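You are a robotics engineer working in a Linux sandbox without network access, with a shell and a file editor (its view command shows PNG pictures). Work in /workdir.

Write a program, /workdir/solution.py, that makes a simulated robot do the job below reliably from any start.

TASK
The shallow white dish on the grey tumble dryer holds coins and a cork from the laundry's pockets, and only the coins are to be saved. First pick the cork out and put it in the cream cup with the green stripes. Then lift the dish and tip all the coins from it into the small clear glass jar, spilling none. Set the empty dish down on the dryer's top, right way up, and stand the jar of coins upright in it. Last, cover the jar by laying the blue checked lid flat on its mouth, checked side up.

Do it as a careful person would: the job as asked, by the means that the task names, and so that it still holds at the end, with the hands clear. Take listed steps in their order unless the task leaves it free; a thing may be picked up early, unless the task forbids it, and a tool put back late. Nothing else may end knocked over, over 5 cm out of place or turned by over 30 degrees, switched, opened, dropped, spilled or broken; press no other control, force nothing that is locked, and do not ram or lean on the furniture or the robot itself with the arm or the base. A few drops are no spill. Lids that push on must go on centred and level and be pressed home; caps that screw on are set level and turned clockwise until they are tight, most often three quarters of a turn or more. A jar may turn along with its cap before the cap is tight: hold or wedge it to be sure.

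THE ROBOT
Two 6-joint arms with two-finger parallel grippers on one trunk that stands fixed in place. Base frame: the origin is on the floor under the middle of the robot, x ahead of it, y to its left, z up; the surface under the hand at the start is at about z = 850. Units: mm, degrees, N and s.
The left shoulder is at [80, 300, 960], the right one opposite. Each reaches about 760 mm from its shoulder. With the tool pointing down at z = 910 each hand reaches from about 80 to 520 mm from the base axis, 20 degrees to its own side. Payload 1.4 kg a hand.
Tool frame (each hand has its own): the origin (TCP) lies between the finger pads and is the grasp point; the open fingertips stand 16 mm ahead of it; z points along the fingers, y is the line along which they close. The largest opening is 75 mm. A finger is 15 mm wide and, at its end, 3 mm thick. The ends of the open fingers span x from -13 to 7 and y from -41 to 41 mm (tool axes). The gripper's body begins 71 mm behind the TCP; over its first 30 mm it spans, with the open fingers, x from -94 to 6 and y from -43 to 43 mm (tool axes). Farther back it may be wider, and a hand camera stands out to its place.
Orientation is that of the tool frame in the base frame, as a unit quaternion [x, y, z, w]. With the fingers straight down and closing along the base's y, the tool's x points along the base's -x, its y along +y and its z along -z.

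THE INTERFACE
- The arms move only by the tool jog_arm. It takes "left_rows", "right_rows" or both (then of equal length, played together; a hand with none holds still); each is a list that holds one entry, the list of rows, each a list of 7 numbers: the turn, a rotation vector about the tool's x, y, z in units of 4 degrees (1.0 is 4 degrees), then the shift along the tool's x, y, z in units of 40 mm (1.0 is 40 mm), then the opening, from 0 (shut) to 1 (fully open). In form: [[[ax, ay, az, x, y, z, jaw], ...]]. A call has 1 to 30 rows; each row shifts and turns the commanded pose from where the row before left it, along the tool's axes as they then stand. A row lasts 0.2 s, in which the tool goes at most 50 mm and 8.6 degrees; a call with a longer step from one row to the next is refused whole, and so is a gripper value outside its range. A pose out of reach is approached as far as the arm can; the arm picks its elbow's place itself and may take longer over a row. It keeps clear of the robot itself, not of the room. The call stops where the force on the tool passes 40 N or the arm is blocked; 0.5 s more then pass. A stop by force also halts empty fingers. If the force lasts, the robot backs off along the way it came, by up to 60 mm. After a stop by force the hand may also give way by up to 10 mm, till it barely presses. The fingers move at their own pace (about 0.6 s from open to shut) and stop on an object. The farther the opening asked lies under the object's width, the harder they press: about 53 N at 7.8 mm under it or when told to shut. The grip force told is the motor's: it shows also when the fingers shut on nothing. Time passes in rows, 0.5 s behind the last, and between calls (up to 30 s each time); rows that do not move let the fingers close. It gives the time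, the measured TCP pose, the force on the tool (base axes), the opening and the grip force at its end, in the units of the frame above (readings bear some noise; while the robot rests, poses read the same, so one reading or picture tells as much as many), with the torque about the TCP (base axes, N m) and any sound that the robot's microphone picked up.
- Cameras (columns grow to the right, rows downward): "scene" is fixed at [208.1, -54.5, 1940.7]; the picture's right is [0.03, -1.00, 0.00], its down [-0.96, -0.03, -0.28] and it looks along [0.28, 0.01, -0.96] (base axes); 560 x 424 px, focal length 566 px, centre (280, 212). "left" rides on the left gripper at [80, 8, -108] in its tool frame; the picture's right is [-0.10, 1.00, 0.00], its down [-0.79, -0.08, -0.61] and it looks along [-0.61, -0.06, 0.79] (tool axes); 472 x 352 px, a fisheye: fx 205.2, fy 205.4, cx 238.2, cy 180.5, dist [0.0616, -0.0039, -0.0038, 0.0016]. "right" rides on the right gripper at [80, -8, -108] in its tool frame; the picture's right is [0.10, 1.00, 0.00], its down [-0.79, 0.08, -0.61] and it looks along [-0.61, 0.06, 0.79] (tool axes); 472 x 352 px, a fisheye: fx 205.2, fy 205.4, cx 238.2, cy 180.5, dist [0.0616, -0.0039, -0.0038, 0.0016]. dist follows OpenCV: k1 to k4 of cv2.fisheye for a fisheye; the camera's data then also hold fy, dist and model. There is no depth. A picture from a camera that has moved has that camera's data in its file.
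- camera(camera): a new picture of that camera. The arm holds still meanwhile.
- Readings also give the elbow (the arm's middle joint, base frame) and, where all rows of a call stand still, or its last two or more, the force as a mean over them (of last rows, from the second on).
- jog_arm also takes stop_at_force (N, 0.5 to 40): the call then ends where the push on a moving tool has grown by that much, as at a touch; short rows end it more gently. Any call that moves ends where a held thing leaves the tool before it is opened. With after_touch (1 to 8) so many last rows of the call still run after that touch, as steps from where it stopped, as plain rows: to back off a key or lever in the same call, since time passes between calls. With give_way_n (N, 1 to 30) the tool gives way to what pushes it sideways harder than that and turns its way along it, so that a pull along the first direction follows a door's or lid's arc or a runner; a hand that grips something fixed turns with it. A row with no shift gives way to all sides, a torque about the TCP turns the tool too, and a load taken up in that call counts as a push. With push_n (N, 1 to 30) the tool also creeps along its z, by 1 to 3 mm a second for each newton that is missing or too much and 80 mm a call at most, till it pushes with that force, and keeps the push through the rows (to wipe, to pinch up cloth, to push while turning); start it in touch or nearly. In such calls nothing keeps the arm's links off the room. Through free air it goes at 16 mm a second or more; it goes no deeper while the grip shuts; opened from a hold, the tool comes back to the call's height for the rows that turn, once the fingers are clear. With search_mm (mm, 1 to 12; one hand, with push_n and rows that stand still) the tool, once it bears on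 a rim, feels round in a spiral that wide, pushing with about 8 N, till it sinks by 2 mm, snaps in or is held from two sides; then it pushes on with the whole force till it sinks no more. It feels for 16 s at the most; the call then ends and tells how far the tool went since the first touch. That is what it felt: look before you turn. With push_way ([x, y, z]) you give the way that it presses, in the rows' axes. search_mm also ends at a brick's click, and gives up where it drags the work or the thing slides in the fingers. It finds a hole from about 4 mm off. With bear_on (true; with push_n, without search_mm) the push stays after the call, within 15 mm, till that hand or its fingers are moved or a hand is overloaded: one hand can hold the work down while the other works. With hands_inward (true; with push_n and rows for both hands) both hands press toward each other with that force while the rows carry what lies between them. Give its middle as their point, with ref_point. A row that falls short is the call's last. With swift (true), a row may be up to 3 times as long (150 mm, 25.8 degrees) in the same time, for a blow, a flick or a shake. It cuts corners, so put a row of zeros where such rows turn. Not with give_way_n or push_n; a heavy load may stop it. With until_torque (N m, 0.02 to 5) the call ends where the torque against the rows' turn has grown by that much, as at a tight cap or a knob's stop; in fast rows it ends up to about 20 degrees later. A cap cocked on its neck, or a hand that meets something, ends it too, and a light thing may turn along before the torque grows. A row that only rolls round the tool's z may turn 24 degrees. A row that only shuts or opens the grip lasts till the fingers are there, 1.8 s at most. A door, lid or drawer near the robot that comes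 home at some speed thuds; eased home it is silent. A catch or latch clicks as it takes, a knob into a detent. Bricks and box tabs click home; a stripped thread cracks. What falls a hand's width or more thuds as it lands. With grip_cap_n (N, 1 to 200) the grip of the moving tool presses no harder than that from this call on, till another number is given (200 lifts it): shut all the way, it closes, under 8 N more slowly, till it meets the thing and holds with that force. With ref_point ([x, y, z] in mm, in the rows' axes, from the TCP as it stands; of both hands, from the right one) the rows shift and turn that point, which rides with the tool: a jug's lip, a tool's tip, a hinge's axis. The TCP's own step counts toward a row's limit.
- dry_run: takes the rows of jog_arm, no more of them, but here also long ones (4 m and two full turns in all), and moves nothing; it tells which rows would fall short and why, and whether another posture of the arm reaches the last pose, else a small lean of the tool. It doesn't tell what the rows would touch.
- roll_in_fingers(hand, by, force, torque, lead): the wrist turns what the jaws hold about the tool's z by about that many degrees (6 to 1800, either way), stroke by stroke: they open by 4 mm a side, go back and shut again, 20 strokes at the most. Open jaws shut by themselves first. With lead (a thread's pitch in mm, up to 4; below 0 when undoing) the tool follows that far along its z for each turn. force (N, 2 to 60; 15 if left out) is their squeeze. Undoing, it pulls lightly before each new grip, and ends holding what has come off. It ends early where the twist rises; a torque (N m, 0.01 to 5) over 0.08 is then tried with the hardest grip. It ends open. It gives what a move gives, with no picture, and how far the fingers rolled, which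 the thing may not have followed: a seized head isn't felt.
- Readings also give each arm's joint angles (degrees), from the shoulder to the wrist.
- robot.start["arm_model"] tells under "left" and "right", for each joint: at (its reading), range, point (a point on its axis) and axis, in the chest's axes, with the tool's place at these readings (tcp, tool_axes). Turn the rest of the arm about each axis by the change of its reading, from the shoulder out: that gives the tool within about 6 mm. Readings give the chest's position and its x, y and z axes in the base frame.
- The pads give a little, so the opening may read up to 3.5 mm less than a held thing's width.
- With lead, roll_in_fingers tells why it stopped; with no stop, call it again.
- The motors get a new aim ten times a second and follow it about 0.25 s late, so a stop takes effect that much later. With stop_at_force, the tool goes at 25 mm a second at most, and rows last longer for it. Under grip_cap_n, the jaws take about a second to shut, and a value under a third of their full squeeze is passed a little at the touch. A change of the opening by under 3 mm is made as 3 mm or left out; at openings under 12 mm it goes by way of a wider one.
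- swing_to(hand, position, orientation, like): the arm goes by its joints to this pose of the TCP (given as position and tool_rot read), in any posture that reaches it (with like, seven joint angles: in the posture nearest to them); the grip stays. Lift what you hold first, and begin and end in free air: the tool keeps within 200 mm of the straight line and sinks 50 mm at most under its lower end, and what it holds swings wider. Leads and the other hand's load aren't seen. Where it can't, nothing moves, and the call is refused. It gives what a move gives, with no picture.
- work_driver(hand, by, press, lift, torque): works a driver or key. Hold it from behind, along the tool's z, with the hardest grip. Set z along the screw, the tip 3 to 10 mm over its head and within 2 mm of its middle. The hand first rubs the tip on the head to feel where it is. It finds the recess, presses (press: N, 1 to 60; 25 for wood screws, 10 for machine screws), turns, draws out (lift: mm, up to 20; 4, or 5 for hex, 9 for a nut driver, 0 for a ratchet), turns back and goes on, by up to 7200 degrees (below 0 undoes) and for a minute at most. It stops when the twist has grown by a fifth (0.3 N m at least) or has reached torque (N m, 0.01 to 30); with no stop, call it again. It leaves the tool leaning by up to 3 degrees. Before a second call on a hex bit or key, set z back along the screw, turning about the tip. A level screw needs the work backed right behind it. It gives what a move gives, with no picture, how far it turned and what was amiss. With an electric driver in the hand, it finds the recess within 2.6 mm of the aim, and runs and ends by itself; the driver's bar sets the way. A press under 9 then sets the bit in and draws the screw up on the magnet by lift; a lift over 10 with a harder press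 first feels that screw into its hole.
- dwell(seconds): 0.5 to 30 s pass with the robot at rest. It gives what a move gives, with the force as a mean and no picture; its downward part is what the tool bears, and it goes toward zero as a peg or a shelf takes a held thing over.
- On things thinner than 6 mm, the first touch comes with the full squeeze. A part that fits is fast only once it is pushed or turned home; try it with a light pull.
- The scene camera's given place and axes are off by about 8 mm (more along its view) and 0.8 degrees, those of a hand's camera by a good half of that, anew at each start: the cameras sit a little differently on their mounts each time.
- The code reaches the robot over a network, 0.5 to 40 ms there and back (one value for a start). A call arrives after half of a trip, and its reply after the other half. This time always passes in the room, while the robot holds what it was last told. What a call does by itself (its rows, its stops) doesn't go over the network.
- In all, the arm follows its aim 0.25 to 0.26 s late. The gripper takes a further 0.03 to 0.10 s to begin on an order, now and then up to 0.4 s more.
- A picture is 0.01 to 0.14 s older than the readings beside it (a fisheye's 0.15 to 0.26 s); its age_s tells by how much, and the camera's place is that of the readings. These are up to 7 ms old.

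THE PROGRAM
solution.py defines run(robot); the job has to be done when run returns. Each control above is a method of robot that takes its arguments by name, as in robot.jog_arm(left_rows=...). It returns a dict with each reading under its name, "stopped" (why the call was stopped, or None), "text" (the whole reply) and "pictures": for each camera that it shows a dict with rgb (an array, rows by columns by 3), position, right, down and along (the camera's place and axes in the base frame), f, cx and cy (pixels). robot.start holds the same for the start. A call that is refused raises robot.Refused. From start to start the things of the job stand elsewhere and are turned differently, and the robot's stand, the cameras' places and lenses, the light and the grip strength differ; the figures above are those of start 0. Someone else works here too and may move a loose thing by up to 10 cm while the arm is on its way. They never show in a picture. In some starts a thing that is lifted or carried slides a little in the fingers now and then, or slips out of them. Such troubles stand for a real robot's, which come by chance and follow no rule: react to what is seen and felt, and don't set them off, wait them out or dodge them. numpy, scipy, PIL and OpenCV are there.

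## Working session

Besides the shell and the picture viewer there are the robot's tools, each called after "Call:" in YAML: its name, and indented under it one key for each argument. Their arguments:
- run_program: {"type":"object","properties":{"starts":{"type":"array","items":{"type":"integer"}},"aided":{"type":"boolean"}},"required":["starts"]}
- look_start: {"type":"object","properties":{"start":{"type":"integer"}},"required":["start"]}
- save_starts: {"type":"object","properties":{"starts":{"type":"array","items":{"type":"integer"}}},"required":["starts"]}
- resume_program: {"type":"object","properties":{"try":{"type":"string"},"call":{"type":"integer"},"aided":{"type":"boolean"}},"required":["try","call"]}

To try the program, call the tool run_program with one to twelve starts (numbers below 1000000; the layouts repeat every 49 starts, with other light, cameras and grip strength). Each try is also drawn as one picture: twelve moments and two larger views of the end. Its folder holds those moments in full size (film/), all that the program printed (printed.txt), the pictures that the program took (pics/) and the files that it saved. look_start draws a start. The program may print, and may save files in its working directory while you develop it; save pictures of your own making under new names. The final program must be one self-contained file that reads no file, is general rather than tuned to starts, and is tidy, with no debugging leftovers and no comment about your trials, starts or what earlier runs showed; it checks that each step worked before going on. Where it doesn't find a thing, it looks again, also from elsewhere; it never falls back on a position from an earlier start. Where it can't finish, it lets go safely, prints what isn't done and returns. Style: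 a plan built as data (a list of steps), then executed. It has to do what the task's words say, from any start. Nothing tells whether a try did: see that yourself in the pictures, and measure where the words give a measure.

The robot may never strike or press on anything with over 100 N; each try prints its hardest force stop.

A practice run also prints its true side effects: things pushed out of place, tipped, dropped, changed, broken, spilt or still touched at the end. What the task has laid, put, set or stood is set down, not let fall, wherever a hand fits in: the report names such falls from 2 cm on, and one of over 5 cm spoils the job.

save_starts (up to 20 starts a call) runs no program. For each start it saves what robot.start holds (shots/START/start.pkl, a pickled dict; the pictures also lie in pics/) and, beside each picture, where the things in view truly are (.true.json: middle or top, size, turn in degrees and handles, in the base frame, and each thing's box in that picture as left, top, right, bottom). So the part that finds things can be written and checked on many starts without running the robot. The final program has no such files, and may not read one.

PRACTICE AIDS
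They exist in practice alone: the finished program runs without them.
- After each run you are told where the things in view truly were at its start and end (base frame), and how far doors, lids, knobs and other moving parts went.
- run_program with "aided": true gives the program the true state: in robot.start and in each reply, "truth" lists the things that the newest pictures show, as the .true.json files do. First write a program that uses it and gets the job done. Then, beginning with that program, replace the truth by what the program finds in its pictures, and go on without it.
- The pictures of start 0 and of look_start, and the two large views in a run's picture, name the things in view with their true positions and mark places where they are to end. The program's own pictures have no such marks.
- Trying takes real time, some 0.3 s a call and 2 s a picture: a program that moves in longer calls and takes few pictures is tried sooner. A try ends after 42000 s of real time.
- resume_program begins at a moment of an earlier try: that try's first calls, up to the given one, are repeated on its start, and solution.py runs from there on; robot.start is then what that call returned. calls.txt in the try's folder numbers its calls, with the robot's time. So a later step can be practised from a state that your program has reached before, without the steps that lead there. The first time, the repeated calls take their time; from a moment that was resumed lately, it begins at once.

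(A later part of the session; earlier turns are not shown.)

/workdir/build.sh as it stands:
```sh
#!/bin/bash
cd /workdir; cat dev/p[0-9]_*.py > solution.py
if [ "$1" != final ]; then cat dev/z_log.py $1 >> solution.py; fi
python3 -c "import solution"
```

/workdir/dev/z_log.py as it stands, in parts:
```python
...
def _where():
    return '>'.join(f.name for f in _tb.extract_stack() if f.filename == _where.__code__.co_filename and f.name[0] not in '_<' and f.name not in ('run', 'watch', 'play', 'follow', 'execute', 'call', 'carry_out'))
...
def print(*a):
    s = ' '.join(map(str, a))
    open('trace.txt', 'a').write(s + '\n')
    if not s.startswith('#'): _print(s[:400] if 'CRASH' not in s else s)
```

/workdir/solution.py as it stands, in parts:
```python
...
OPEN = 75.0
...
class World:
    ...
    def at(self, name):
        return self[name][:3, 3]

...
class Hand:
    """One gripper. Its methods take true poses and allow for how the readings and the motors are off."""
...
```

Call:
run_program:
  starts: [51,52,55]

```text
start 51: the program ran to its end; ended at 340 s after 290 calls; force stops 0; side effects: none; picture: runs/027_start51/film.png
truly, at the start (base frame, mm): cork middle [750.0, -202.0, 878.0], turned -90.0 degrees; rinsed cider cup middle [766.0, -7.0, 879.0], turned -128.0 degrees; trinket dish middle [738.0, -220.0, 862.0], turned -90.0 degrees; yoghurt jar middle [627.0, 1.0, 884.0], turned 179.0 degrees; coin middle [732.0, -234.0, 863.0], turned -170.0 degrees; coin middle [754.0, -236.0, 861.0], turned -51.0 degrees; tumble dryer top top [635.0, -50.0, 850.0], turned -90.0 degrees; spare jam lid middle [708.0, 202.0, 855.0], turned -20.0 degrees; tumble dryer start button middle [344.0, -305.0, 760.0], slid to -0.0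 (shut 0.0, open 2.0); washing machine start button middle [354.0, 345.0, 760.0], slid to -0.0 (shut 0.0, open 2.0); tumble dryer power button middle [344.0, -200.0, 760.0], slid to -0.0 (shut 0.0, open 2.0); washing machine power button middle [354.0, 450.0, 760.0], slid to -0.0 (shut 0.0, open 2.0); tumble dryer water tank middle [418.0, 138.0, 768.0], slid to 0.0 (shut 0.0, open 200.0); tumble dryer program dial middle [336.0, -45.0, 776.0], turned to 0.0 degrees (shut 0.0, open 315.0); washing machine program dial middle [346.0, 605.0, 776.0], turned to 0.0 degrees (shut 0.0, open 315.0); guest towel middle [620.0, 600.0, 861.0], its own corners [[404.0, 726.0, 853.0], [405.0, 718.0, 859.0], [402.0, 713.0, 864.0], [420.0, 720.0, 870.0]], 26% lying open
truly, at the end (base frame, mm): cork middle [767.0, 0.0, 874.0], turned -93.0 degrees; rinsed cider cup middle [766.0, -7.0, 879.0], turned -128.0 degrees; trinket dish middle [522.0, 117.0, 862.0], turned -57.0 degrees; yoghurt jar middle [520.0, 119.0, 892.0], turned 180.0 degrees; coin middle [527.0, 112.0, 863.0], turned -52.0 degrees; coin middle [523.0, 108.0, 873.0], turned -10.0 degrees; coin middle [517.0, 129.0, 864.0], turned -62.0 degrees; tumble dryer top top [635.0, -50.0, 850.0], turned -90.0 degrees; spare jam lid middle [518.0, 120.0, 931.0], turned -32.0 degrees; tumble dryer start button middle [344.0, -305.0, 760.0], slid to -0.0 (shut 0.0, open 2.0); guest towel middle [620.0, 600.0, 861.0], its own corners [[404.0, 726.0, 853.0], [405.0, 718.0, 859.0], [402.0, 713.0, 864.0], [420.0, 720.0, 870.0]], 26% lying open
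truly, parts that move: tumble dryer start button slides from 0 (shut) to 2 (open) mm: -0 at the start, -0 to -0 on the way, -0 at the end; washing machine start button slides from 0 (shut) to 2 (open) mm: -0 at the start, -0 to -0 on the way, -0 at the end; tumble dryer power button slides from 0 (shut) to 2 (open) mm: -0 at the start, -0 to -0 on the way, -0 at the end; washing machine power button slides from 0 (shut) to 2 (open) mm: -0 at the start, -0 to -0 on the way, -0 at the end; tumble dryer water tank slides from 0 (shut) to 200 (open) mm: 0 at the start, 0 to 0 on the way, 0 at the end; tumble dryer program dial turns from 0 (shut) to 315 (open) degrees: 0 at the start, 0 to 0 on the way, 0 at the end; washing machine program dial turns from 0 (shut) to 315 (open) degrees: 0 at the start, 0 to 0 on the way, 0 at the end; washing machine soap drawer slides from 0 (shut) to 200 (open) mm: 0 at the start, 0 to 0 on the way, 0 at the end
All steps are done.

start 52: the program ran to its end; ended at 284 s after 246 calls; force stops 0; side effects: none; picture: runs/027_start52/film.png
truly, at the start (base frame, mm): cork middle [604.0, -52.0, 878.0], turned -90.0 degrees; rinsed cider cup middle [774.0, 123.0, 879.0], turned 117.0 degrees; trinket dish middle [592.0, -70.0, 862.0], turned -90.0 degrees; yoghurt jar middle [412.0, 107.0, 884.0], turned -107.0 degrees; coin middle [586.0, -84.0, 863.0], turned -170.0 degrees; coin middle [608.0, -86.0, 861.0], turned -51.0 degrees; tumble dryer top top [585.0, 100.0, 850.0], turned -90.0 degrees; spare jam lid middle [610.0, 264.0, 855.0], turned -125.0 degrees; tumble dryer water tank middle [368.0, 288.0, 768.0], slid to 0.0 (shut 0.0, open 200.0); washing machine start button middle [304.0, 495.0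, 760.0], slid to -0.0 (shut 0.0, open 2.0); tumble dryer program dial middle [286.0, 105.0, 776.0], turned to 0.0 degrees (shut 0.0, open 315.0)
truly, at the end (base frame, mm): cork middle [792.0, 112.0, 875.0], turned -41.0 degrees; rinsed cider cup middle [774.0, 123.0, 879.0], turned 117.0 degrees; trinket dish middle [391.0, 275.0, 862.0], turned -61.0 degrees; yoghurt jar middle [392.0, 275.0, 892.0], turned -81.0 degrees; coin middle [387.0, 279.0, 863.0], turned -132.0 degrees; coin middle [400.0, 269.0, 867.0], turned -48.0 degrees; tumble dryer top top [585.0, 100.0, 850.0], turned -90.0 degrees; spare jam lid middle [392.0, 275.0, 931.0], turned -125.0 degrees; tumble dryer water tank middle [368.0, 288.0, 768.0], slid to 0.0 (shut 0.0, open 200.0); guest towel middle [570.0, 750.0, 861.0], its own corners [[354.0, 876.0, 853.0], [355.0, 868.0, 859.0], [352.0, 863.0, 864.0], [370.0, 870.0, 870.0]], 26% lying open
truly, parts that move: tumble dryer water tank slides from 0 (shut) to 200 (open) mm: 0 at the start, 0 to 0 on the way, 0 at the end; washing machine start button slides from 0 (shut) to 2 (open) mm: -0 at the start, -0 to -0 on the way, -0 at the end; tumble dryer program dial turns from 0 (shut) to 315 (open) degrees: 0 at the start, 0 to 0 on the way, 0 at the end; tumble dryer power button slides from 0 (shut) to 2 (open) mm: -0 at the start, -0 to -0 on the way, -0 at the end; washing machine power button slides from 0 (shut) to 2 (open) mm: -0 at the start, -0 to -0 on the way, -0 at the end; tumble dryer start button slides from 0 (shut) to 2 (open) mm: -0 at the start, -0 to -0 on the way, -0 at the end; washing machine program dial turns from 0 (shut) to 315 (open) degrees: 0 at the start, 0 to 0 on the way, 0 at the end
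All steps are done.

start 55: the program ran to its end; ended at 269 s after 246 calls; force stops 0; side effects: none; picture: runs/027_start55/film.png
truly, at the start (base frame, mm): cork middle [489.0, -102.0, 878.0], turned -90.0 degrees; rinsed cider cup middle [592.0, 31.0, 879.0], turned 0.0 degrees; trinket dish middle [477.0, -120.0, 862.0], turned -90.0 degrees; yoghurt jar middle [419.0, 81.0, 884.0], turned -69.0 degrees; coin middle [471.0, -134.0, 863.0], turned -170.0 degrees; coin middle [493.0, -136.0, 861.0], turned -51.0 degrees; coin middle [471.0, -135.0, 860.0], turned -90.0 degrees; tumble dryer top top [635.0, 50.0, 850.0], turned -90.0 degrees; spare jam lid middle [576.0, 242.0, 855.0], turned 166.0 degrees; tumble dryer water tank middle [418.0, 238.0, 768.0], slid to 0.0 (shut 0.0, open 200.0); tumble dryer start button middle [344.0, -205.0, 760.0], slid to -0.0 (shut 0.0, open 2.0); washing machine start button middle [354.0, 445.0, 760.0], slid to -0.0 (shut 0.0, open 2.0); tumble dryer power button middle [344.0, -100.0, 760.0], slid to -0.0 (shut 0.0, open 2.0); tumble dryer program dial middle [336.0, 55.0, 776.0], turned to 0.0 degrees (shut 0.0, open 315.0); washing machine power button middle [354.0, 550.0, 760.0], slid to -0.0 (shut 0.0, open 2.0); washing machine program dial middle [346.0, 705.0, 776.0], turned to 0.0 degrees (shut 0.0, open 315.0)
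truly, at the end (base frame, mm): cork middle [585.0, 34.0, 874.0], turned -102.0 degrees; rinsed cider cup middle [592.0, 31.0, 879.0], turned -1.0 degrees; trinket dish middle [447.0, -112.0, 862.0], turned -67.0 degrees; yoghurt jar middle [448.0, -110.0, 892.0], turned -90.0 degrees; coin middle [440.0, -117.0, 863.0], turned 13.0 degrees; coin middle [456.0, -116.0, 867.0], turned -29.0 degrees; coin middle [454.0, -108.0, 865.0], turned -174.0 degrees; tumble dryer top top [635.0, 50.0, 850.0], turned -90.0 degrees; spare jam lid middle [446.0, -109.0, 931.0], turned 128.0 degrees; tumble dryer water tank middle [418.0, 238.0, 768.0], slid to 0.0 (shut 0.0, open 200.0); guest towel middle [620.0, 700.0, 861.0], its own corners [[404.0, 826.0, 853.0], [405.0, 818.0, 859.0], [402.0, 813.0, 864.0], [420.0, 820.0, 870.0]], 26% lying open
truly, parts that move: tumble dryer water tank slides from 0 (shut) to 200 (open) mm: 0 at the start, 0 to 0 on the way, 0 at the end; tumble dryer start button slides from 0 (shut) to 2 (open) mm: -0 at the start, -0 to -0 on the way, -0 at the end; washing machine start button slides from 0 (shut) to 2 (open) mm: -0 at the start, -0 to -0 on the way, -0 at the end; tumble dryer power button slides from 0 (shut) to 2 (open) mm: -0 at the start, -0 to -0 on the way, -0 at the end; tumble dryer program dial turns from 0 (shut) to 315 (open) degrees: 0 at the start, 0 to 0 on the way, 0 at the end; washing machine power button slides from 0 (shut) to 2 (open) mm: -0 at the start, -0 to -0 on the way, -0 at the end; washing machine program dial turns from 0 (shut) to 315 (open) degrees: 0 at the start, 0 to 0 on the way, 0 at the end
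All steps are done.
```

```bash
cd /workdir && ls runs | tail -4 && ls dev && tail -3 solution.py && cat runs/027_start51/printed.txt
```

```text
026_start78
027_start51
027_start52
027_start55
base.py
cal.py
coin.py
edit.py
ends.py
fing.py
fric.py
fric2.py
held.py
jl.py
jogs.py
kin.py
multi.py
ov.py
p0_head.py
p1_geom.py
p2_view.py
p3_shapes.py
p4_world.py
p5_search.py
p6_arm.py
p7_plan.py
p8_job.py
p9_steps.py
pics.py
pour.py
replay.py
replay2.py
resume.py
rows.py
shape_ba.py
t_coin.py
t_lid.py
t_loose.py
t_plan.py
t_pour.py
t_scene.py
tr.py
z_log.py
            print('Not done: ' + '; '.join(rest.words for rest in PLAN[index:]) + '.')
            return
    print('All steps are done.')
All steps are done.
```

View /workdir/runs/027_start51/film.png

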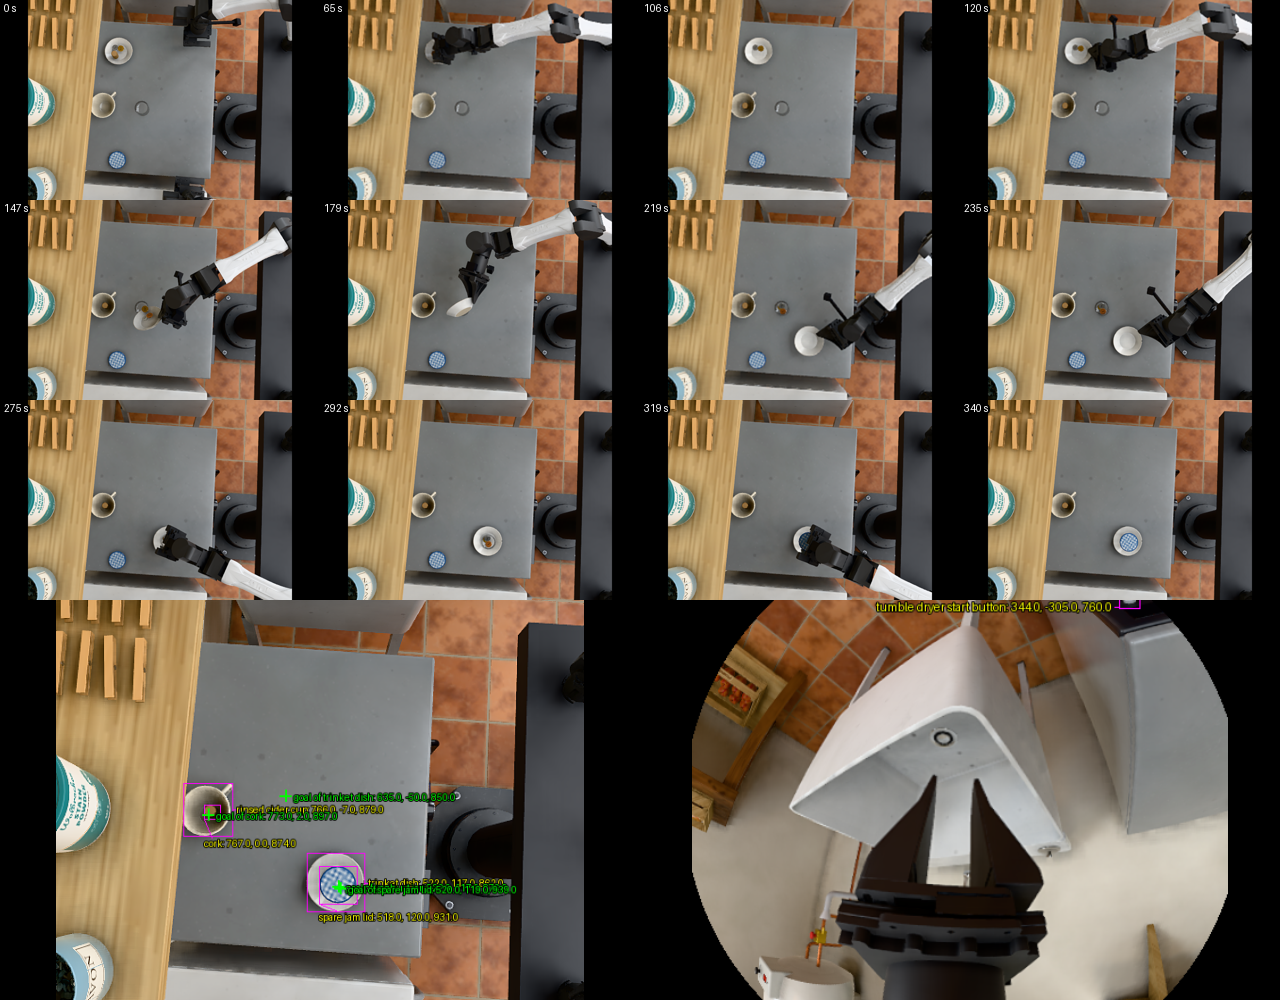

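```bash
cd /workdir && cp solution.py dev/final_v1.txt && cat > dev/z_slip.py <<'EOF'

# development only: let go of a load in mid-carry, to exercise the recovery
_DROP = ['cork', 'lid']
_play = Hand.play
def _play2(self, aims, **options):
    if self.load in _DROP and not self.jaw and 'travel' in _where() and len(aims) > 3:
        name = self.load; _DROP.remove(name)
        rng = np.random.default_rng(int(abs(self.read[0, 3] * 10)))
        k = int(rng.choice([1, 2, 3, 4, 6, len(aims) // 2]))
        _play(self, aims[:k])
        print('TEST DROP', name, self.world.at(name).round(), k, len(aims))
        self.jaw = min(OPEN, self.width + 14); _play(self, [self.told] * 3)
        self.jaw = 0.0; _play(self, [self.told] * 7)
    return _play(self, aims, **options)
Hand.play = _play2
EOF
./build.sh dev/z_slip.py && tail -5 solution.py
```

```text
        print('TEST DROP', name, self.world.at(name).round(), k, len(aims))
        self.jaw = min(OPEN, self.width + 14); _play(self, [self.told] * 3)
        self.jaw = 0.0; _play(self, [self.told] * 7)
    return _play(self, aims, **options)
Hand.play = _play2
```

Call:
run_program:
  starts: [57,59,64,65,66,67]
  aided: true

```text
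start 57: the program ran to its end; ended at 412 s after 365 calls; force stops 0; side effects: none; picture: runs/028_start57/film.png
truly, at the start (base frame, mm): cork middle [562.0, -147.0, 878.0], turned -90.0 degrees; rinsed cider cup middle [710.0, -28.0, 879.0], turned 105.0 degrees; trinket dish middle [550.0, -165.0, 862.0], turned -90.0 degrees; yoghurt jar middle [485.0, -31.0, 884.0], turned 165.0 degrees; coin middle [544.0, -179.0, 863.0], turned -170.0 degrees; coin middle [566.0, -181.0, 861.0], turned -51.0 degrees; tumble dryer top top [635.0, -50.0, 850.0], turned -90.0 degrees; spare jam lid middle [607.0, 137.0, 855.0], turned 43.0 degrees; tumble dryer start button middle [344.0, -305.0, 760.0], slid to -0.0 (shut 0.0, open 2.0); washing machine start button middle [354.0, 345.0, 760.0], slid to -0.0 (shut 0.0, open 2.0); tumble dryer power button middle [344.0, -200.0, 760.0], slid to -0.0 (shut 0.0, open 2.0); washing machine power button middle [354.0, 450.0, 760.0], slid to -0.0 (shut 0.0, open 2.0); tumble dryer water tank middle [418.0, 138.0, 768.0], slid to 0.0 (shut 0.0, open 200.0); tumble dryer program dial middle [336.0, -45.0, 776.0], turned to 0.0 degrees (shut 0.0, open 315.0); washing machine program dial middle [346.0, 605.0, 776.0], turned to 0.0 degrees (shut 0.0, open 315.0); guest towel middle [620.0, 600.0, 861.0], its own corners [[404.0, 726.0, 853.0], [405.0, 718.0, 859.0], [402.0, 713.0, 864.0], [420.0, 720.0, 870.0]], 26% lying open
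truly, at the end (base frame, mm): cork middle [777.0, 1.0, 865.0], turned 174.0 degrees; rinsed cider cup middle [774.0, 13.0, 879.0], turned 106.0 degrees; trinket dish middle [448.0, 120.0, 862.0], turned -51.0 degrees; yoghurt jar middle [452.0, 119.0, 892.0], turned 176.0 degrees; coin middle [454.0, 120.0, 863.0], turned -118.0 degrees; coin middle [460.0, 114.0, 867.0], turned -33.0 degrees; coin middle [457.0, 120.0, 865.0], turned -138.0 degrees; tumble dryer top top [635.0, -50.0, 850.0], turned -90.0 degrees; spare jam lid middle [453.0, 118.0, 931.0], turned 54.0 degrees; tumble dryer start button middle [344.0, -305.0, 760.0], slid to -0.0 (shut 0.0, open 2.0); guest towel middle [620.0, 600.0, 861.0], its own corners [[404.0, 726.0, 853.0], [405.0, 718.0, 859.0], [402.0, 713.0, 864.0], [420.0, 720.0, 870.0]], 26% lying open; tumble dryer water tank middle [418.0, 138.0, 768.0], slid to 0.0 (shut 0.0, open 200.0)
truly, parts that move: tumble dryer start button slides from 0 (shut) to 2 (open) mm: -0 at the start, -0 to -0 on the way, -0 at the end; washing machine start button slides from 0 (shut) to 2 (open) mm: -0 at the start, -0 to -0 on the way, -0 at the end; tumble dryer power button slides from 0 (shut) to 2 (open) mm: -0 at the start, -0 to -0 on the way, -0 at the end; washing machine power button slides from 0 (shut) to 2 (open) mm: -0 at the start, -0 to -0 on the way, -0 at the end; tumble dryer water tank slides from 0 (shut) to 200 (open) mm: 0 at the start, 0 to 0 on the way, 0 at the end; tumble dryer program dial turns from 0 (shut) to 315 (open) degrees: 0 at the start, 0 to 0 on the way, 0 at the end; washing machine program dial turns from 0 (shut) to 315 (open) degrees: 0 at the start, 0 to 0 on the way, 0 at the end; washing machine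 soap drawer slides from 0 (shut) to 200 (open) mm: 0 at the start, 0 to 0 on the way, 0 at the end
TEST DROP cork [ 620. -124.  940.] 12 24
  !! #38 move_cork>travel ['heard: thud']
  !! setback #39 move_cork>travel: ('the cork slipped out of the fingers',)
Setback: the cork slipped out of the fingers.
TEST DROP lid [557. 114. 907.] 4 12
  !! setback #317 stack>stand>put_down>travel: ('the lid slipped out of the fingers',)
Setback: the lid slipped out of the fingers.
All steps are done.

start 59: the program ran to its end; ended at 369 s after 297 calls; force stops 0; side effects: none; picture: runs/028_start59/film.png
truly, at the start (base frame, mm): cork middle [562.0, -143.0, 878.0], turned -90.0 degrees; rinsed cider cup middle [725.0, 118.0, 879.0], turned 57.0 degrees; trinket dish middle [550.0, -161.0, 862.0], turned -90.0 degrees; yoghurt jar middle [446.0, -38.0, 884.0], turned -68.0 degrees; coin middle [544.0, -175.0, 863.0], turned -170.0 degrees; coin middle [566.0, -177.0, 861.0], turned -51.0 degrees; tumble dryer top top [635.0, -50.0, 850.0], turned -90.0 degrees; spare jam lid middle [424.0, 100.0, 855.0], turned -176.0 degrees; tumble dryer start button middle [344.0, -305.0, 760.0], slid to -0.0 (shut 0.0, open 2.0); washing machine start button middle [354.0, 345.0, 760.0], slid to -0.0 (shut 0.0, open 2.0); tumble dryer power button middle [344.0, -200.0, 760.0], slid to -0.0 (shut 0.0, open 2.0); washing machine power button middle [354.0, 450.0, 760.0], slid to -0.0 (shut 0.0, open 2.0); tumble dryer water tank middle [418.0, 138.0, 768.0], slid to 0.0 (shut 0.0, open 200.0); tumble dryer program dial middle [336.0, -45.0, 776.0], turned to 0.0 degrees (shut 0.0, open 315.0); washing machine program dial middle [346.0, 605.0, 776.0],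 turned to 0.0 degrees (shut 0.0, open 315.0); guest towel middle [620.0, 600.0, 861.0], its own corners [[404.0, 726.0, 853.0], [405.0, 718.0, 859.0], [402.0, 713.0, 864.0], [420.0, 720.0, 870.0]], 26% lying open
truly, at the end (base frame, mm): cork middle [600.0, -36.0, 869.0], turned -86.0 degrees; rinsed cider cup middle [725.0, 118.0, 879.0], turned 57.0 degrees; trinket dish middle [602.0, -57.0, 862.0], turned -135.0 degrees; yoghurt jar middle [446.0, -38.0, 884.0], turned -68.0 degrees; coin middle [593.0, -58.0, 862.0], turned 158.0 degrees; coin middle [607.0, -78.0, 859.0], turned -90.0 degrees; tumble dryer top top [635.0, -50.0, 850.0], turned -90.0 degrees; spare jam lid middle [424.0, 100.0, 855.0], turned -176.0 degrees; tumble dryer start button middle [344.0, -305.0, 760.0], slid to -0.0 (shut 0.0, open 2.0)
truly, parts that move: tumble dryer start button slides from 0 (shut) to 2 (open) mm: -0 at the start, -0 to -0 on the way, -0 at the end; washing machine start button slides from 0 (shut) to 2 (open) mm: -0 at the start, -0 to -0 on the way, -0 at the end; tumble dryer power button slides from 0 (shut) to 2 (open) mm: -0 at the start, -0 to -0 on the way, -0 at the end; washing machine power button slides from 0 (shut) to 2 (open) mm: -0 at the start, -0 to -0 on the way, -0 at the end; tumble dryer water tank slides from 0 (shut) to 200 (open) mm: 0 at the start, 0 to 0 on the way, 0 at the end; tumble dryer program dial turns from 0 (shut) to 315 (open) degrees: 0 at the start, 0 to 0 on the way, 0 at the end; washing machine program dial turns from 0 (shut) to 315 (open) degrees: 0 at the start, 0 to 0 on the way, 0 at the end; washing machine soap drawer slides from 0 (shut) to 200 (open) mm: 0 at the start, 0 to 0 on the way, 0 at the end
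TEST DROP cork [ 583. -139.  939.] 6 23
  !! setback #45 move_cork>travel: ('the cork slipped out of the fingers',)
Setback: the cork slipped out of the fingers.
  !! setback #98 move_cork>take: ('no hand can bring the cork to its place',)
Setback: no hand can bring the cork to its place.
  !! setback #145 move_cork>take: ('no hand can bring the cork to its place',)
Setback: no hand can bring the cork to its place.
  !! setback #195 move_cork>take: ('no hand can bring the cork to its place',)
Setback: no hand can bring the cork to its place.
  !! setback #243 move_cork>take: ('no hand can bring the cork to its place',)
Setback: no hand can bring the cork to its place.
  !! setback #291 move_cork>take: ('no hand can bring the cork to its place',)
Setback: no hand can bring the cork to its place.
Not done: put the cork in the cup; tip the coins into the jar; set the empty dish down; stand the jar in the dish; lay the lid on the jar.

start 64: the program ran to its end; ended at 341 s after 304 calls; force stops 0; side effects: none; picture: runs/028_start64/film.png
truly, at the start (base frame, mm): cork middle [595.0, -202.0, 878.0], turned -90.0 degrees; rinsed cider cup middle [633.0, -70.0, 879.0], turned 116.0 degrees; trinket dish middle [583.0, -220.0, 862.0], turned -90.0 degrees; yoghurt jar middle [447.0, -36.0, 884.0], turned 119.0 degrees; coin middle [577.0, -234.0, 863.0], turned -170.0 degrees; coin middle [599.0, -236.0, 861.0], turned -51.0 degrees; tumble dryer top top [635.0, -50.0, 850.0], turned -90.0 degrees; spare jam lid middle [474.0, 78.0, 855.0], turned -92.0 degrees; tumble dryer start button middle [344.0, -305.0, 760.0], slid to -0.0 (shut 0.0, open 2.0); washing machine start button middle [354.0, 345.0, 760.0], slid to -0.0 (shut 0.0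, open 2.0); tumble dryer power button middle [344.0, -200.0, 760.0], slid to -0.0 (shut 0.0, open 2.0); tumble dryer water tank middle [418.0, 138.0, 768.0], slid to 0.0 (shut 0.0, open 200.0); washing machine power button middle [354.0, 450.0, 760.0], slid to -0.0 (shut 0.0, open 2.0); tumble dryer program dial middle [336.0, -45.0, 776.0], turned to 0.0 degrees (shut 0.0, open 315.0); washing machine program dial middle [346.0, 605.0, 776.0], turned to 0.0 degrees (shut 0.0, open 315.0); guest towel middle [620.0, 600.0, 861.0], its own corners [[404.0, 726.0, 853.0], [405.0, 718.0, 859.0], [402.0, 713.0, 864.0], [420.0, 720.0, 870.0]], 26% lying open
truly, at the end (base frame, mm): cork middle [643.0, -79.0, 874.0], turned -121.0 degrees; rinsed cider cup middle [633.0, -70.0, 879.0], turned 116.0 degrees; trinket dish middle [444.0, -209.0, 862.0], turned -85.0 degrees; yoghurt jar middle [445.0, -210.0, 892.0], turned 99.0 degrees; coin middle [451.0, -202.0, 863.0], turned 120.0 degrees; tumble dryer top top [635.0, -50.0, 850.0], turned -90.0 degrees; spare jam lid middle [445.0, -210.0, 931.0], turned -122.0 degrees; washing machine program dial middle [346.0, 605.0, 776.0], turned to 0.0 degrees (shut 0.0, open 315.0); washing machine power button middle [354.0, 450.0, 760.0], slid to -0.0 (shut 0.0, open 2.0); washing machine start button middle [354.0, 345.0, 760.0], slid to -0.0 (shut 0.0, open 2.0); tumble dryer start button middle [344.0, -305.0, 760.0], slid to -0.0 (shut 0.0, open 2.0); guest towel middle [620.0, 600.0, 861.0], its own corners [[404.0, 726.0, 853.0], [405.0, 718.0, 859.0], [402.0, 713.0, 864.0], [420.0, 720.0, 870.0]], 26% lying open; washing machine soap drawer middle [437.0, 786.0, 770.0], slid to 0.0 (shut 0.0, open 200.0); tumble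 dryer power button middle [344.0, -200.0, 760.0], slid to -0.0 (shut 0.0, open 2.0)
truly, parts that move: tumble dryer start button slides from 0 (shut) to 2 (open) mm: -0 at the start, -0 to -0 on the way, -0 at the end; washing machine start button slides from 0 (shut) to 2 (open) mm: -0 at the start, -0 to -0 on the way, -0 at the end; tumble dryer power button slides from 0 (shut) to 2 (open) mm: -0 at the start, -0 to -0 on the way, -0 at the end; tumble dryer water tank slides from 0 (shut) to 200 (open) mm: 0 at the start, 0 to 0 on the way, 0 at the end; washing machine power button slides from 0 (shut) to 2 (open) mm: -0 at the start, -0 to -0 on the way, -0 at the end; tumble dryer program dial turns from 0 (shut) to 315 (open) degrees: 0 at the start, 0 to 0 on the way, 0 at the end; washing machine program dial turns from 0 (shut) to 315 (open) degrees: 0 at the start, 0 to 0 on the way, 0 at the end; washing machine soap drawer slides from 0 (shut) to 200 (open) mm: 0 at the start, 0 to 0 on the way, 0 at the end
TEST DROP cork [ 596. -201.  905.] 2 15
  !! setback #35 move_cork>travel: ('the cork slipped out of the fingers',)
Setback: the cork slipped out of the fingers.
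TEST DROP lid [492.  -6. 918.] 6 19
  !! setback #261 stack>stand>put_down>travel: ('the lid slipped out of the fingers',)
Setback: the lid slipped out of the fingers.
All steps are done.

start 65: the program ran to its end; ended at 412 s after 362 calls; force stops 0; side effects: none; picture: runs/028_start65/film.png
truly, at the start (base frame, mm): cork middle [662.0, -152.0, 878.0], turned -90.0 degrees; rinsed cider cup middle [731.0, -14.0, 879.0], turned -3.0 degrees; trinket dish middle [650.0, -170.0, 862.0], turned -90.0 degrees; yoghurt jar middle [585.0, 12.0, 884.0], turned 73.0 degrees; coin middle [644.0, -184.0, 863.0], turned -170.0 degrees; coin middle [666.0, -186.0, 861.0], turned -51.0 degrees; tumble dryer top top [585.0, 0.0, 850.0], turned -90.0 degrees; spare jam lid middle [747.0, 149.0, 855.0], turned 81.0 degrees; tumble dryer water tank middle [368.0, 188.0, 768.0], slid to 0.0 (shut 0.0, open 200.0); tumble dryer program dial middle [286.0, 5.0, 776.0], turned to 0.0 degrees (shut 0.0, open 315.0); washing machine program dial middle [296.0, 655.0, 776.0], turned to 0.0 degrees (shut 0.0, open 315.0); guest towel middle [570.0, 650.0, 861.0], its own corners [[354.0, 776.0, 853.0], [355.0, 768.0, 859.0], [352.0, 763.0, 864.0], [370.0, 770.0, 870.0]], 26% lying open
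truly, at the end (base frame, mm): cork middle [725.0, -11.0, 874.0], turned -124.0 degrees; rinsed cider cup middle [731.0, -14.0, 879.0], turned -3.0 degrees; trinket dish middle [472.0, 121.0, 862.0], turned -60.0 degrees; yoghurt jar middle [476.0, 120.0, 892.0], turned 78.0 degrees; coin middle [471.0, 129.0, 863.0], turned -110.0 degrees; coin middle [473.0, 119.0, 867.0], turned -9.0 degrees; coin middle [472.0, 129.0, 865.0], turned -115.0 degrees; tumble dryer top top [585.0, 0.0, 850.0], turned -90.0 degrees; spare jam lid middle [477.0, 118.0, 931.0], turned 84.0 degrees; guest towel middle [570.0, 650.0, 861.0], its own corners [[354.0, 776.0, 853.0], [355.0, 768.0, 859.0], [352.0, 763.0, 864.0], [370.0, 770.0, 870.0]], 26% lying open; tumble dryer water tank middle [368.0, 188.0, 768.0], slid to 0.0 (shut 0.0, open 200.0)
truly, parts that move: tumble dryer water tank slides from 0 (shut) to 200 (open) mm: 0 at the start, 0 to 0 on the way, 0 at the end; tumble dryer program dial turns from 0 (shut) to 315 (open) degrees: 0 at the start, 0 to 0 on the way, 0 at the end; washing machine program dial turns from 0 (shut) to 315 (open) degrees: 0 at the start, 0 to 0 on the way, 0 at the end; washing machine start button slides from 0 (shut) to 2 (open) mm: -0 at the start, -0 to -0 on the way, -0 at the end; washing machine power button slides from 0 (shut) to 2 (open) mm: -0 at the start, -0 to -0 on the way, -0 at the end; tumble dryer start button slides from 0 (shut) to 2 (open) mm: -0 at the start, -0 to -0 on the way, -0 at the end; tumble dryer power button slides from 0 (shut) to 2 (open) mm: -0 at the start, -0 to -0 on the way, -0 at the end
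TEST DROP cork [ 660. -154.  895.] 1 16
  !! setback #37 move_cork>travel: ('the cork slipped out of the fingers',)
Setback: the cork slipped out of the fingers.
TEST DROP lid [731. 138. 893.] 4 24
  !! setback #316 stack>stand>put_down>travel: ('the lid slipped out of the fingers',)
Setback: the lid slipped out of the fingers.
All steps are done.

start 66: the program ran to its end; ended at 427 s after 373 calls; force stops 0; side effects: none; picture: runs/028_start66/film.png
truly, at the start (base frame, mm): cork middle [527.0, -202.0, 878.0], turned -90.0 degrees; rinsed cider cup middle [632.0, 74.0, 879.0], turned -9.0 degrees; trinket dish middle [515.0, -220.0, 862.0], turned -90.0 degrees; yoghurt jar middle [485.0, -15.0, 884.0], turned -21.0 degrees; coin middle [509.0, -234.0, 863.0], turned -170.0 degrees; coin middle [531.0, -236.0, 861.0], turned -51.0 degrees; tumble dryer top top [635.0, -50.0, 850.0], turned -90.0 degrees; spare jam lid middle [449.0, 207.0, 855.0], turned -125.0 degrees; tumble dryer start button middle [344.0, -305.0, 760.0], slid to -0.0 (shut 0.0, open 2.0); washing machine start button middle [354.0, 345.0, 760.0], slid to -0.0 (shut 0.0, open 2.0); tumble dryer power button middle [344.0, -200.0, 760.0], slid to -0.0 (shut 0.0, open 2.0); washing machine power button middle [354.0, 450.0, 760.0], slid to -0.0 (shut 0.0, open 2.0); tumble dryer water tank middle [418.0, 138.0, 768.0], slid to 0.0 (shut 0.0, open 200.0); tumble dryer program dial middle [336.0, -45.0, 776.0], turned to 0.0 degrees (shut 0.0, open 315.0); washing machine program dial middle [346.0, 605.0, 776.0], turned to 0.0 degrees (shut 0.0, open 315.0); guest towel middle [620.0, 600.0, 861.0], its own corners [[404.0, 726.0, 853.0], [405.0, 718.0, 859.0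], [402.0, 713.0, 864.0], [420.0, 720.0, 870.0]], 26% lying open
truly, at the end (base frame, mm): cork middle [617.0, 76.0, 874.0], turned -63.0 degrees; rinsed cider cup middle [632.0, 74.0, 879.0], turned -9.0 degrees; trinket dish middle [444.0, -202.0, 862.0], turned -77.0 degrees; yoghurt jar middle [444.0, -202.0, 892.0], turned -42.0 degrees; coin middle [439.0, -196.0, 863.0], turned 142.0 degrees; coin middle [443.0, -198.0, 867.0], turned -64.0 degrees; coin middle [450.0, -211.0, 865.0], turned 150.0 degrees; tumble dryer top top [635.0, -50.0, 850.0], turned -90.0 degrees; spare jam lid middle [441.0, -204.0, 931.0], turned -83.0 degrees; tumble dryer start button middle [344.0, -305.0, 760.0], slid to -0.0 (shut 0.0, open 2.0); guest towel middle [620.0, 600.0, 861.0], its own corners [[404.0, 726.0, 853.0], [405.0, 718.0, 859.0], [402.0, 713.0, 864.0], [420.0, 720.0, 870.0]], 26% lying open; tumble dryer power button middle [344.0, -200.0, 760.0], slid to -0.0 (shut 0.0, open 2.0); tumble dryer water tank middle [418.0, 138.0, 768.0], slid to 0.0 (shut 0.0, open 200.0)
truly, parts that move: tumble dryer start button slides from 0 (shut) to 2 (open) mm: -0 at the start, -0 to -0 on the way, -0 at the end; washing machine start button slides from 0 (shut) to 2 (open) mm: -0 at the start, -0 to -0 on the way, -0 at the end; tumble dryer power button slides from 0 (shut) to 2 (open) mm: -0 at the start, -0 to -0 on the way, -0 at the end; washing machine power button slides from 0 (shut) to 2 (open) mm: -0 at the start, -0 to -0 on the way, -0 at the end; tumble dryer water tank slides from 0 (shut) to 200 (open) mm: 0 at the start, 0 to 0 on the way, 0 at the end; tumble dryer program dial turns from 0 (shut) to 315 (open) degrees: 0 at the start, 0 to 0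 on the way, 0 at the end; washing machine program dial turns from 0 (shut) to 315 (open) degrees: 0 at the start, 0 to 0 on the way, 0 at the end; washing machine soap drawer slides from 0 (shut) to 200 (open) mm: 0 at the start, 0 to 0 on the way, 0 at the end
TEST DROP cork [ 519. -187.  904.] 2 23
  !! setback #48 move_cork>travel: ('the cork slipped out of the fingers',)
Setback: the cork slipped out of the fingers.
  !! #229 set_dish_down>set_aside>put_down>open ["left hand out of reach, approached as far as the arm can: row 1 (row 1: the arm can't take that pose from this posture; short by 0.0 mm and 3.0 degrees)"]
  !! setback #229 set_dish_down>set_aside>put_down>open: ('the left arm fell short',)
Setback: the left arm fell short.
TEST DROP lid [499.   7. 951.] 13 26
  !! #299 stack>stand>put_down>travel ['heard: thud']
  !! setback #300 stack>stand>put_down>travel: ('the lid slipped out of the fingers',)
Setback: the lid slipped out of the fingers.
  !! #329 stack>stand>put_down>travel ['stopped in row 4 (right hand): the held thing left the tool; the commanded pose is now the measured one']
  !! setback #329 stack>stand>put_down>travel: ('the lid slipped out of the fingers',)
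Setback: the lid slipped out of the fingers.
All steps are done.

start 67: the program ran to its end; ended at 361 s after 309 calls; force stops 0; side effects: none; picture: runs/028_start67/film.png
truly, at the start (base frame, mm): cork middle [566.0, -152.0, 878.0], turned -90.0 degrees; rinsed cider cup middle [700.0, -82.0, 879.0], turned -132.0 degrees; trinket dish middle [554.0, -170.0, 862.0], turned -90.0 degrees; yoghurt jar middle [527.0, -56.0, 884.0], turned -19.0 degrees; coin middle [548.0, -184.0, 863.0], turned -170.0 degrees; coin middle [570.0, -186.0, 861.0], turned -51.0 degrees; tumble dryer top top [585.0, 0.0, 850.0], turned -90.0 degrees; spare jam lid middle [507.0, 198.0, 855.0], turned 162.0 degrees; tumble dryer water tank middle [368.0, 188.0, 768.0], slid to 0.0 (shut 0.0, open 200.0); tumble dryer program dial middle [286.0, 5.0, 776.0], turned to 0.0 degrees (shut 0.0, open 315.0); guest towel middle [570.0, 650.0, 861.0], its own corners [[354.0, 776.0, 853.0], [355.0, 768.0, 859.0], [352.0, 763.0, 864.0], [370.0, 770.0, 870.0]], 26% lying open
truly, at the end (base frame, mm): cork middle [712.0, -69.0, 874.0], turned -128.0 degrees; rinsed cider cup middle [700.0, -82.0, 879.0], turned -132.0 degrees; trinket dish middle [400.0, 39.0, 862.0], turned -41.0 degrees; yoghurt jar middle [404.0, 44.0, 892.0], turned -1.0 degrees; coin middle [396.0, 51.0, 863.0], turned 94.0 degrees; coin middle [394.0, 43.0, 865.0], turned 4.0 degrees; coin middle [402.0, 54.0, 867.0], turned -76.0 degrees; tumble dryer top top [585.0, 0.0, 850.0], turned -90.0 degrees; spare jam lid middle [404.0, 44.0, 931.0], turned 139.0 degrees; guest towel middle [570.0, 650.0, 861.0], its own corners [[354.0, 776.0, 853.0], [355.0, 768.0, 859.0], [352.0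, 763.0, 864.0], [370.0, 770.0, 870.0]], 26% lying open; tumble dryer water tank middle [368.0, 188.0, 768.0], slid to 0.0 (shut 0.0, open 200.0)
truly, parts that move: tumble dryer water tank slides from 0 (shut) to 200 (open) mm: 0 at the start, 0 to 0 on the way, 0 at the end; tumble dryer program dial turns from 0 (shut) to 315 (open) degrees: 0 at the start, 0 to 0 on the way, 0 at the end; tumble dryer power button slides from 0 (shut) to 2 (open) mm: -0 at the start, -0 to -0 on the way, -0 at the end; washing machine start button slides from 0 (shut) to 2 (open) mm: -0 at the start, -0 to -0 on the way, -0 at the end; washing machine power button slides from 0 (shut) to 2 (open) mm: -0 at the start, -0 to -0 on the way, -0 at the end; washing machine program dial turns from 0 (shut) to 315 (open) degrees: 0 at the start, 0 to 0 on the way, 0 at the end; tumble dryer start button slides from 0 (shut) to 2 (open) mm: -0 at the start, -0 to -0 on the way, -0 at the end; washing machine soap drawer slides from 0 (shut) to 200 (open) mm: 0 at the start, 0 to 0 on the way, 0 at the end
TEST DROP cork [ 569. -158.  913.] 3 19
  !! setback #35 move_cork>travel: ('the cork slipped out of the fingers',)
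Setback: the cork slipped out of the fingers.
TEST DROP lid [511. 195. 903.] 3 16
  !! setback #266 stack>stand>put_down>travel: ('the lid slipped out of the fingers',)
Setback: the lid slipped out of the fingers.
All steps are done.
```

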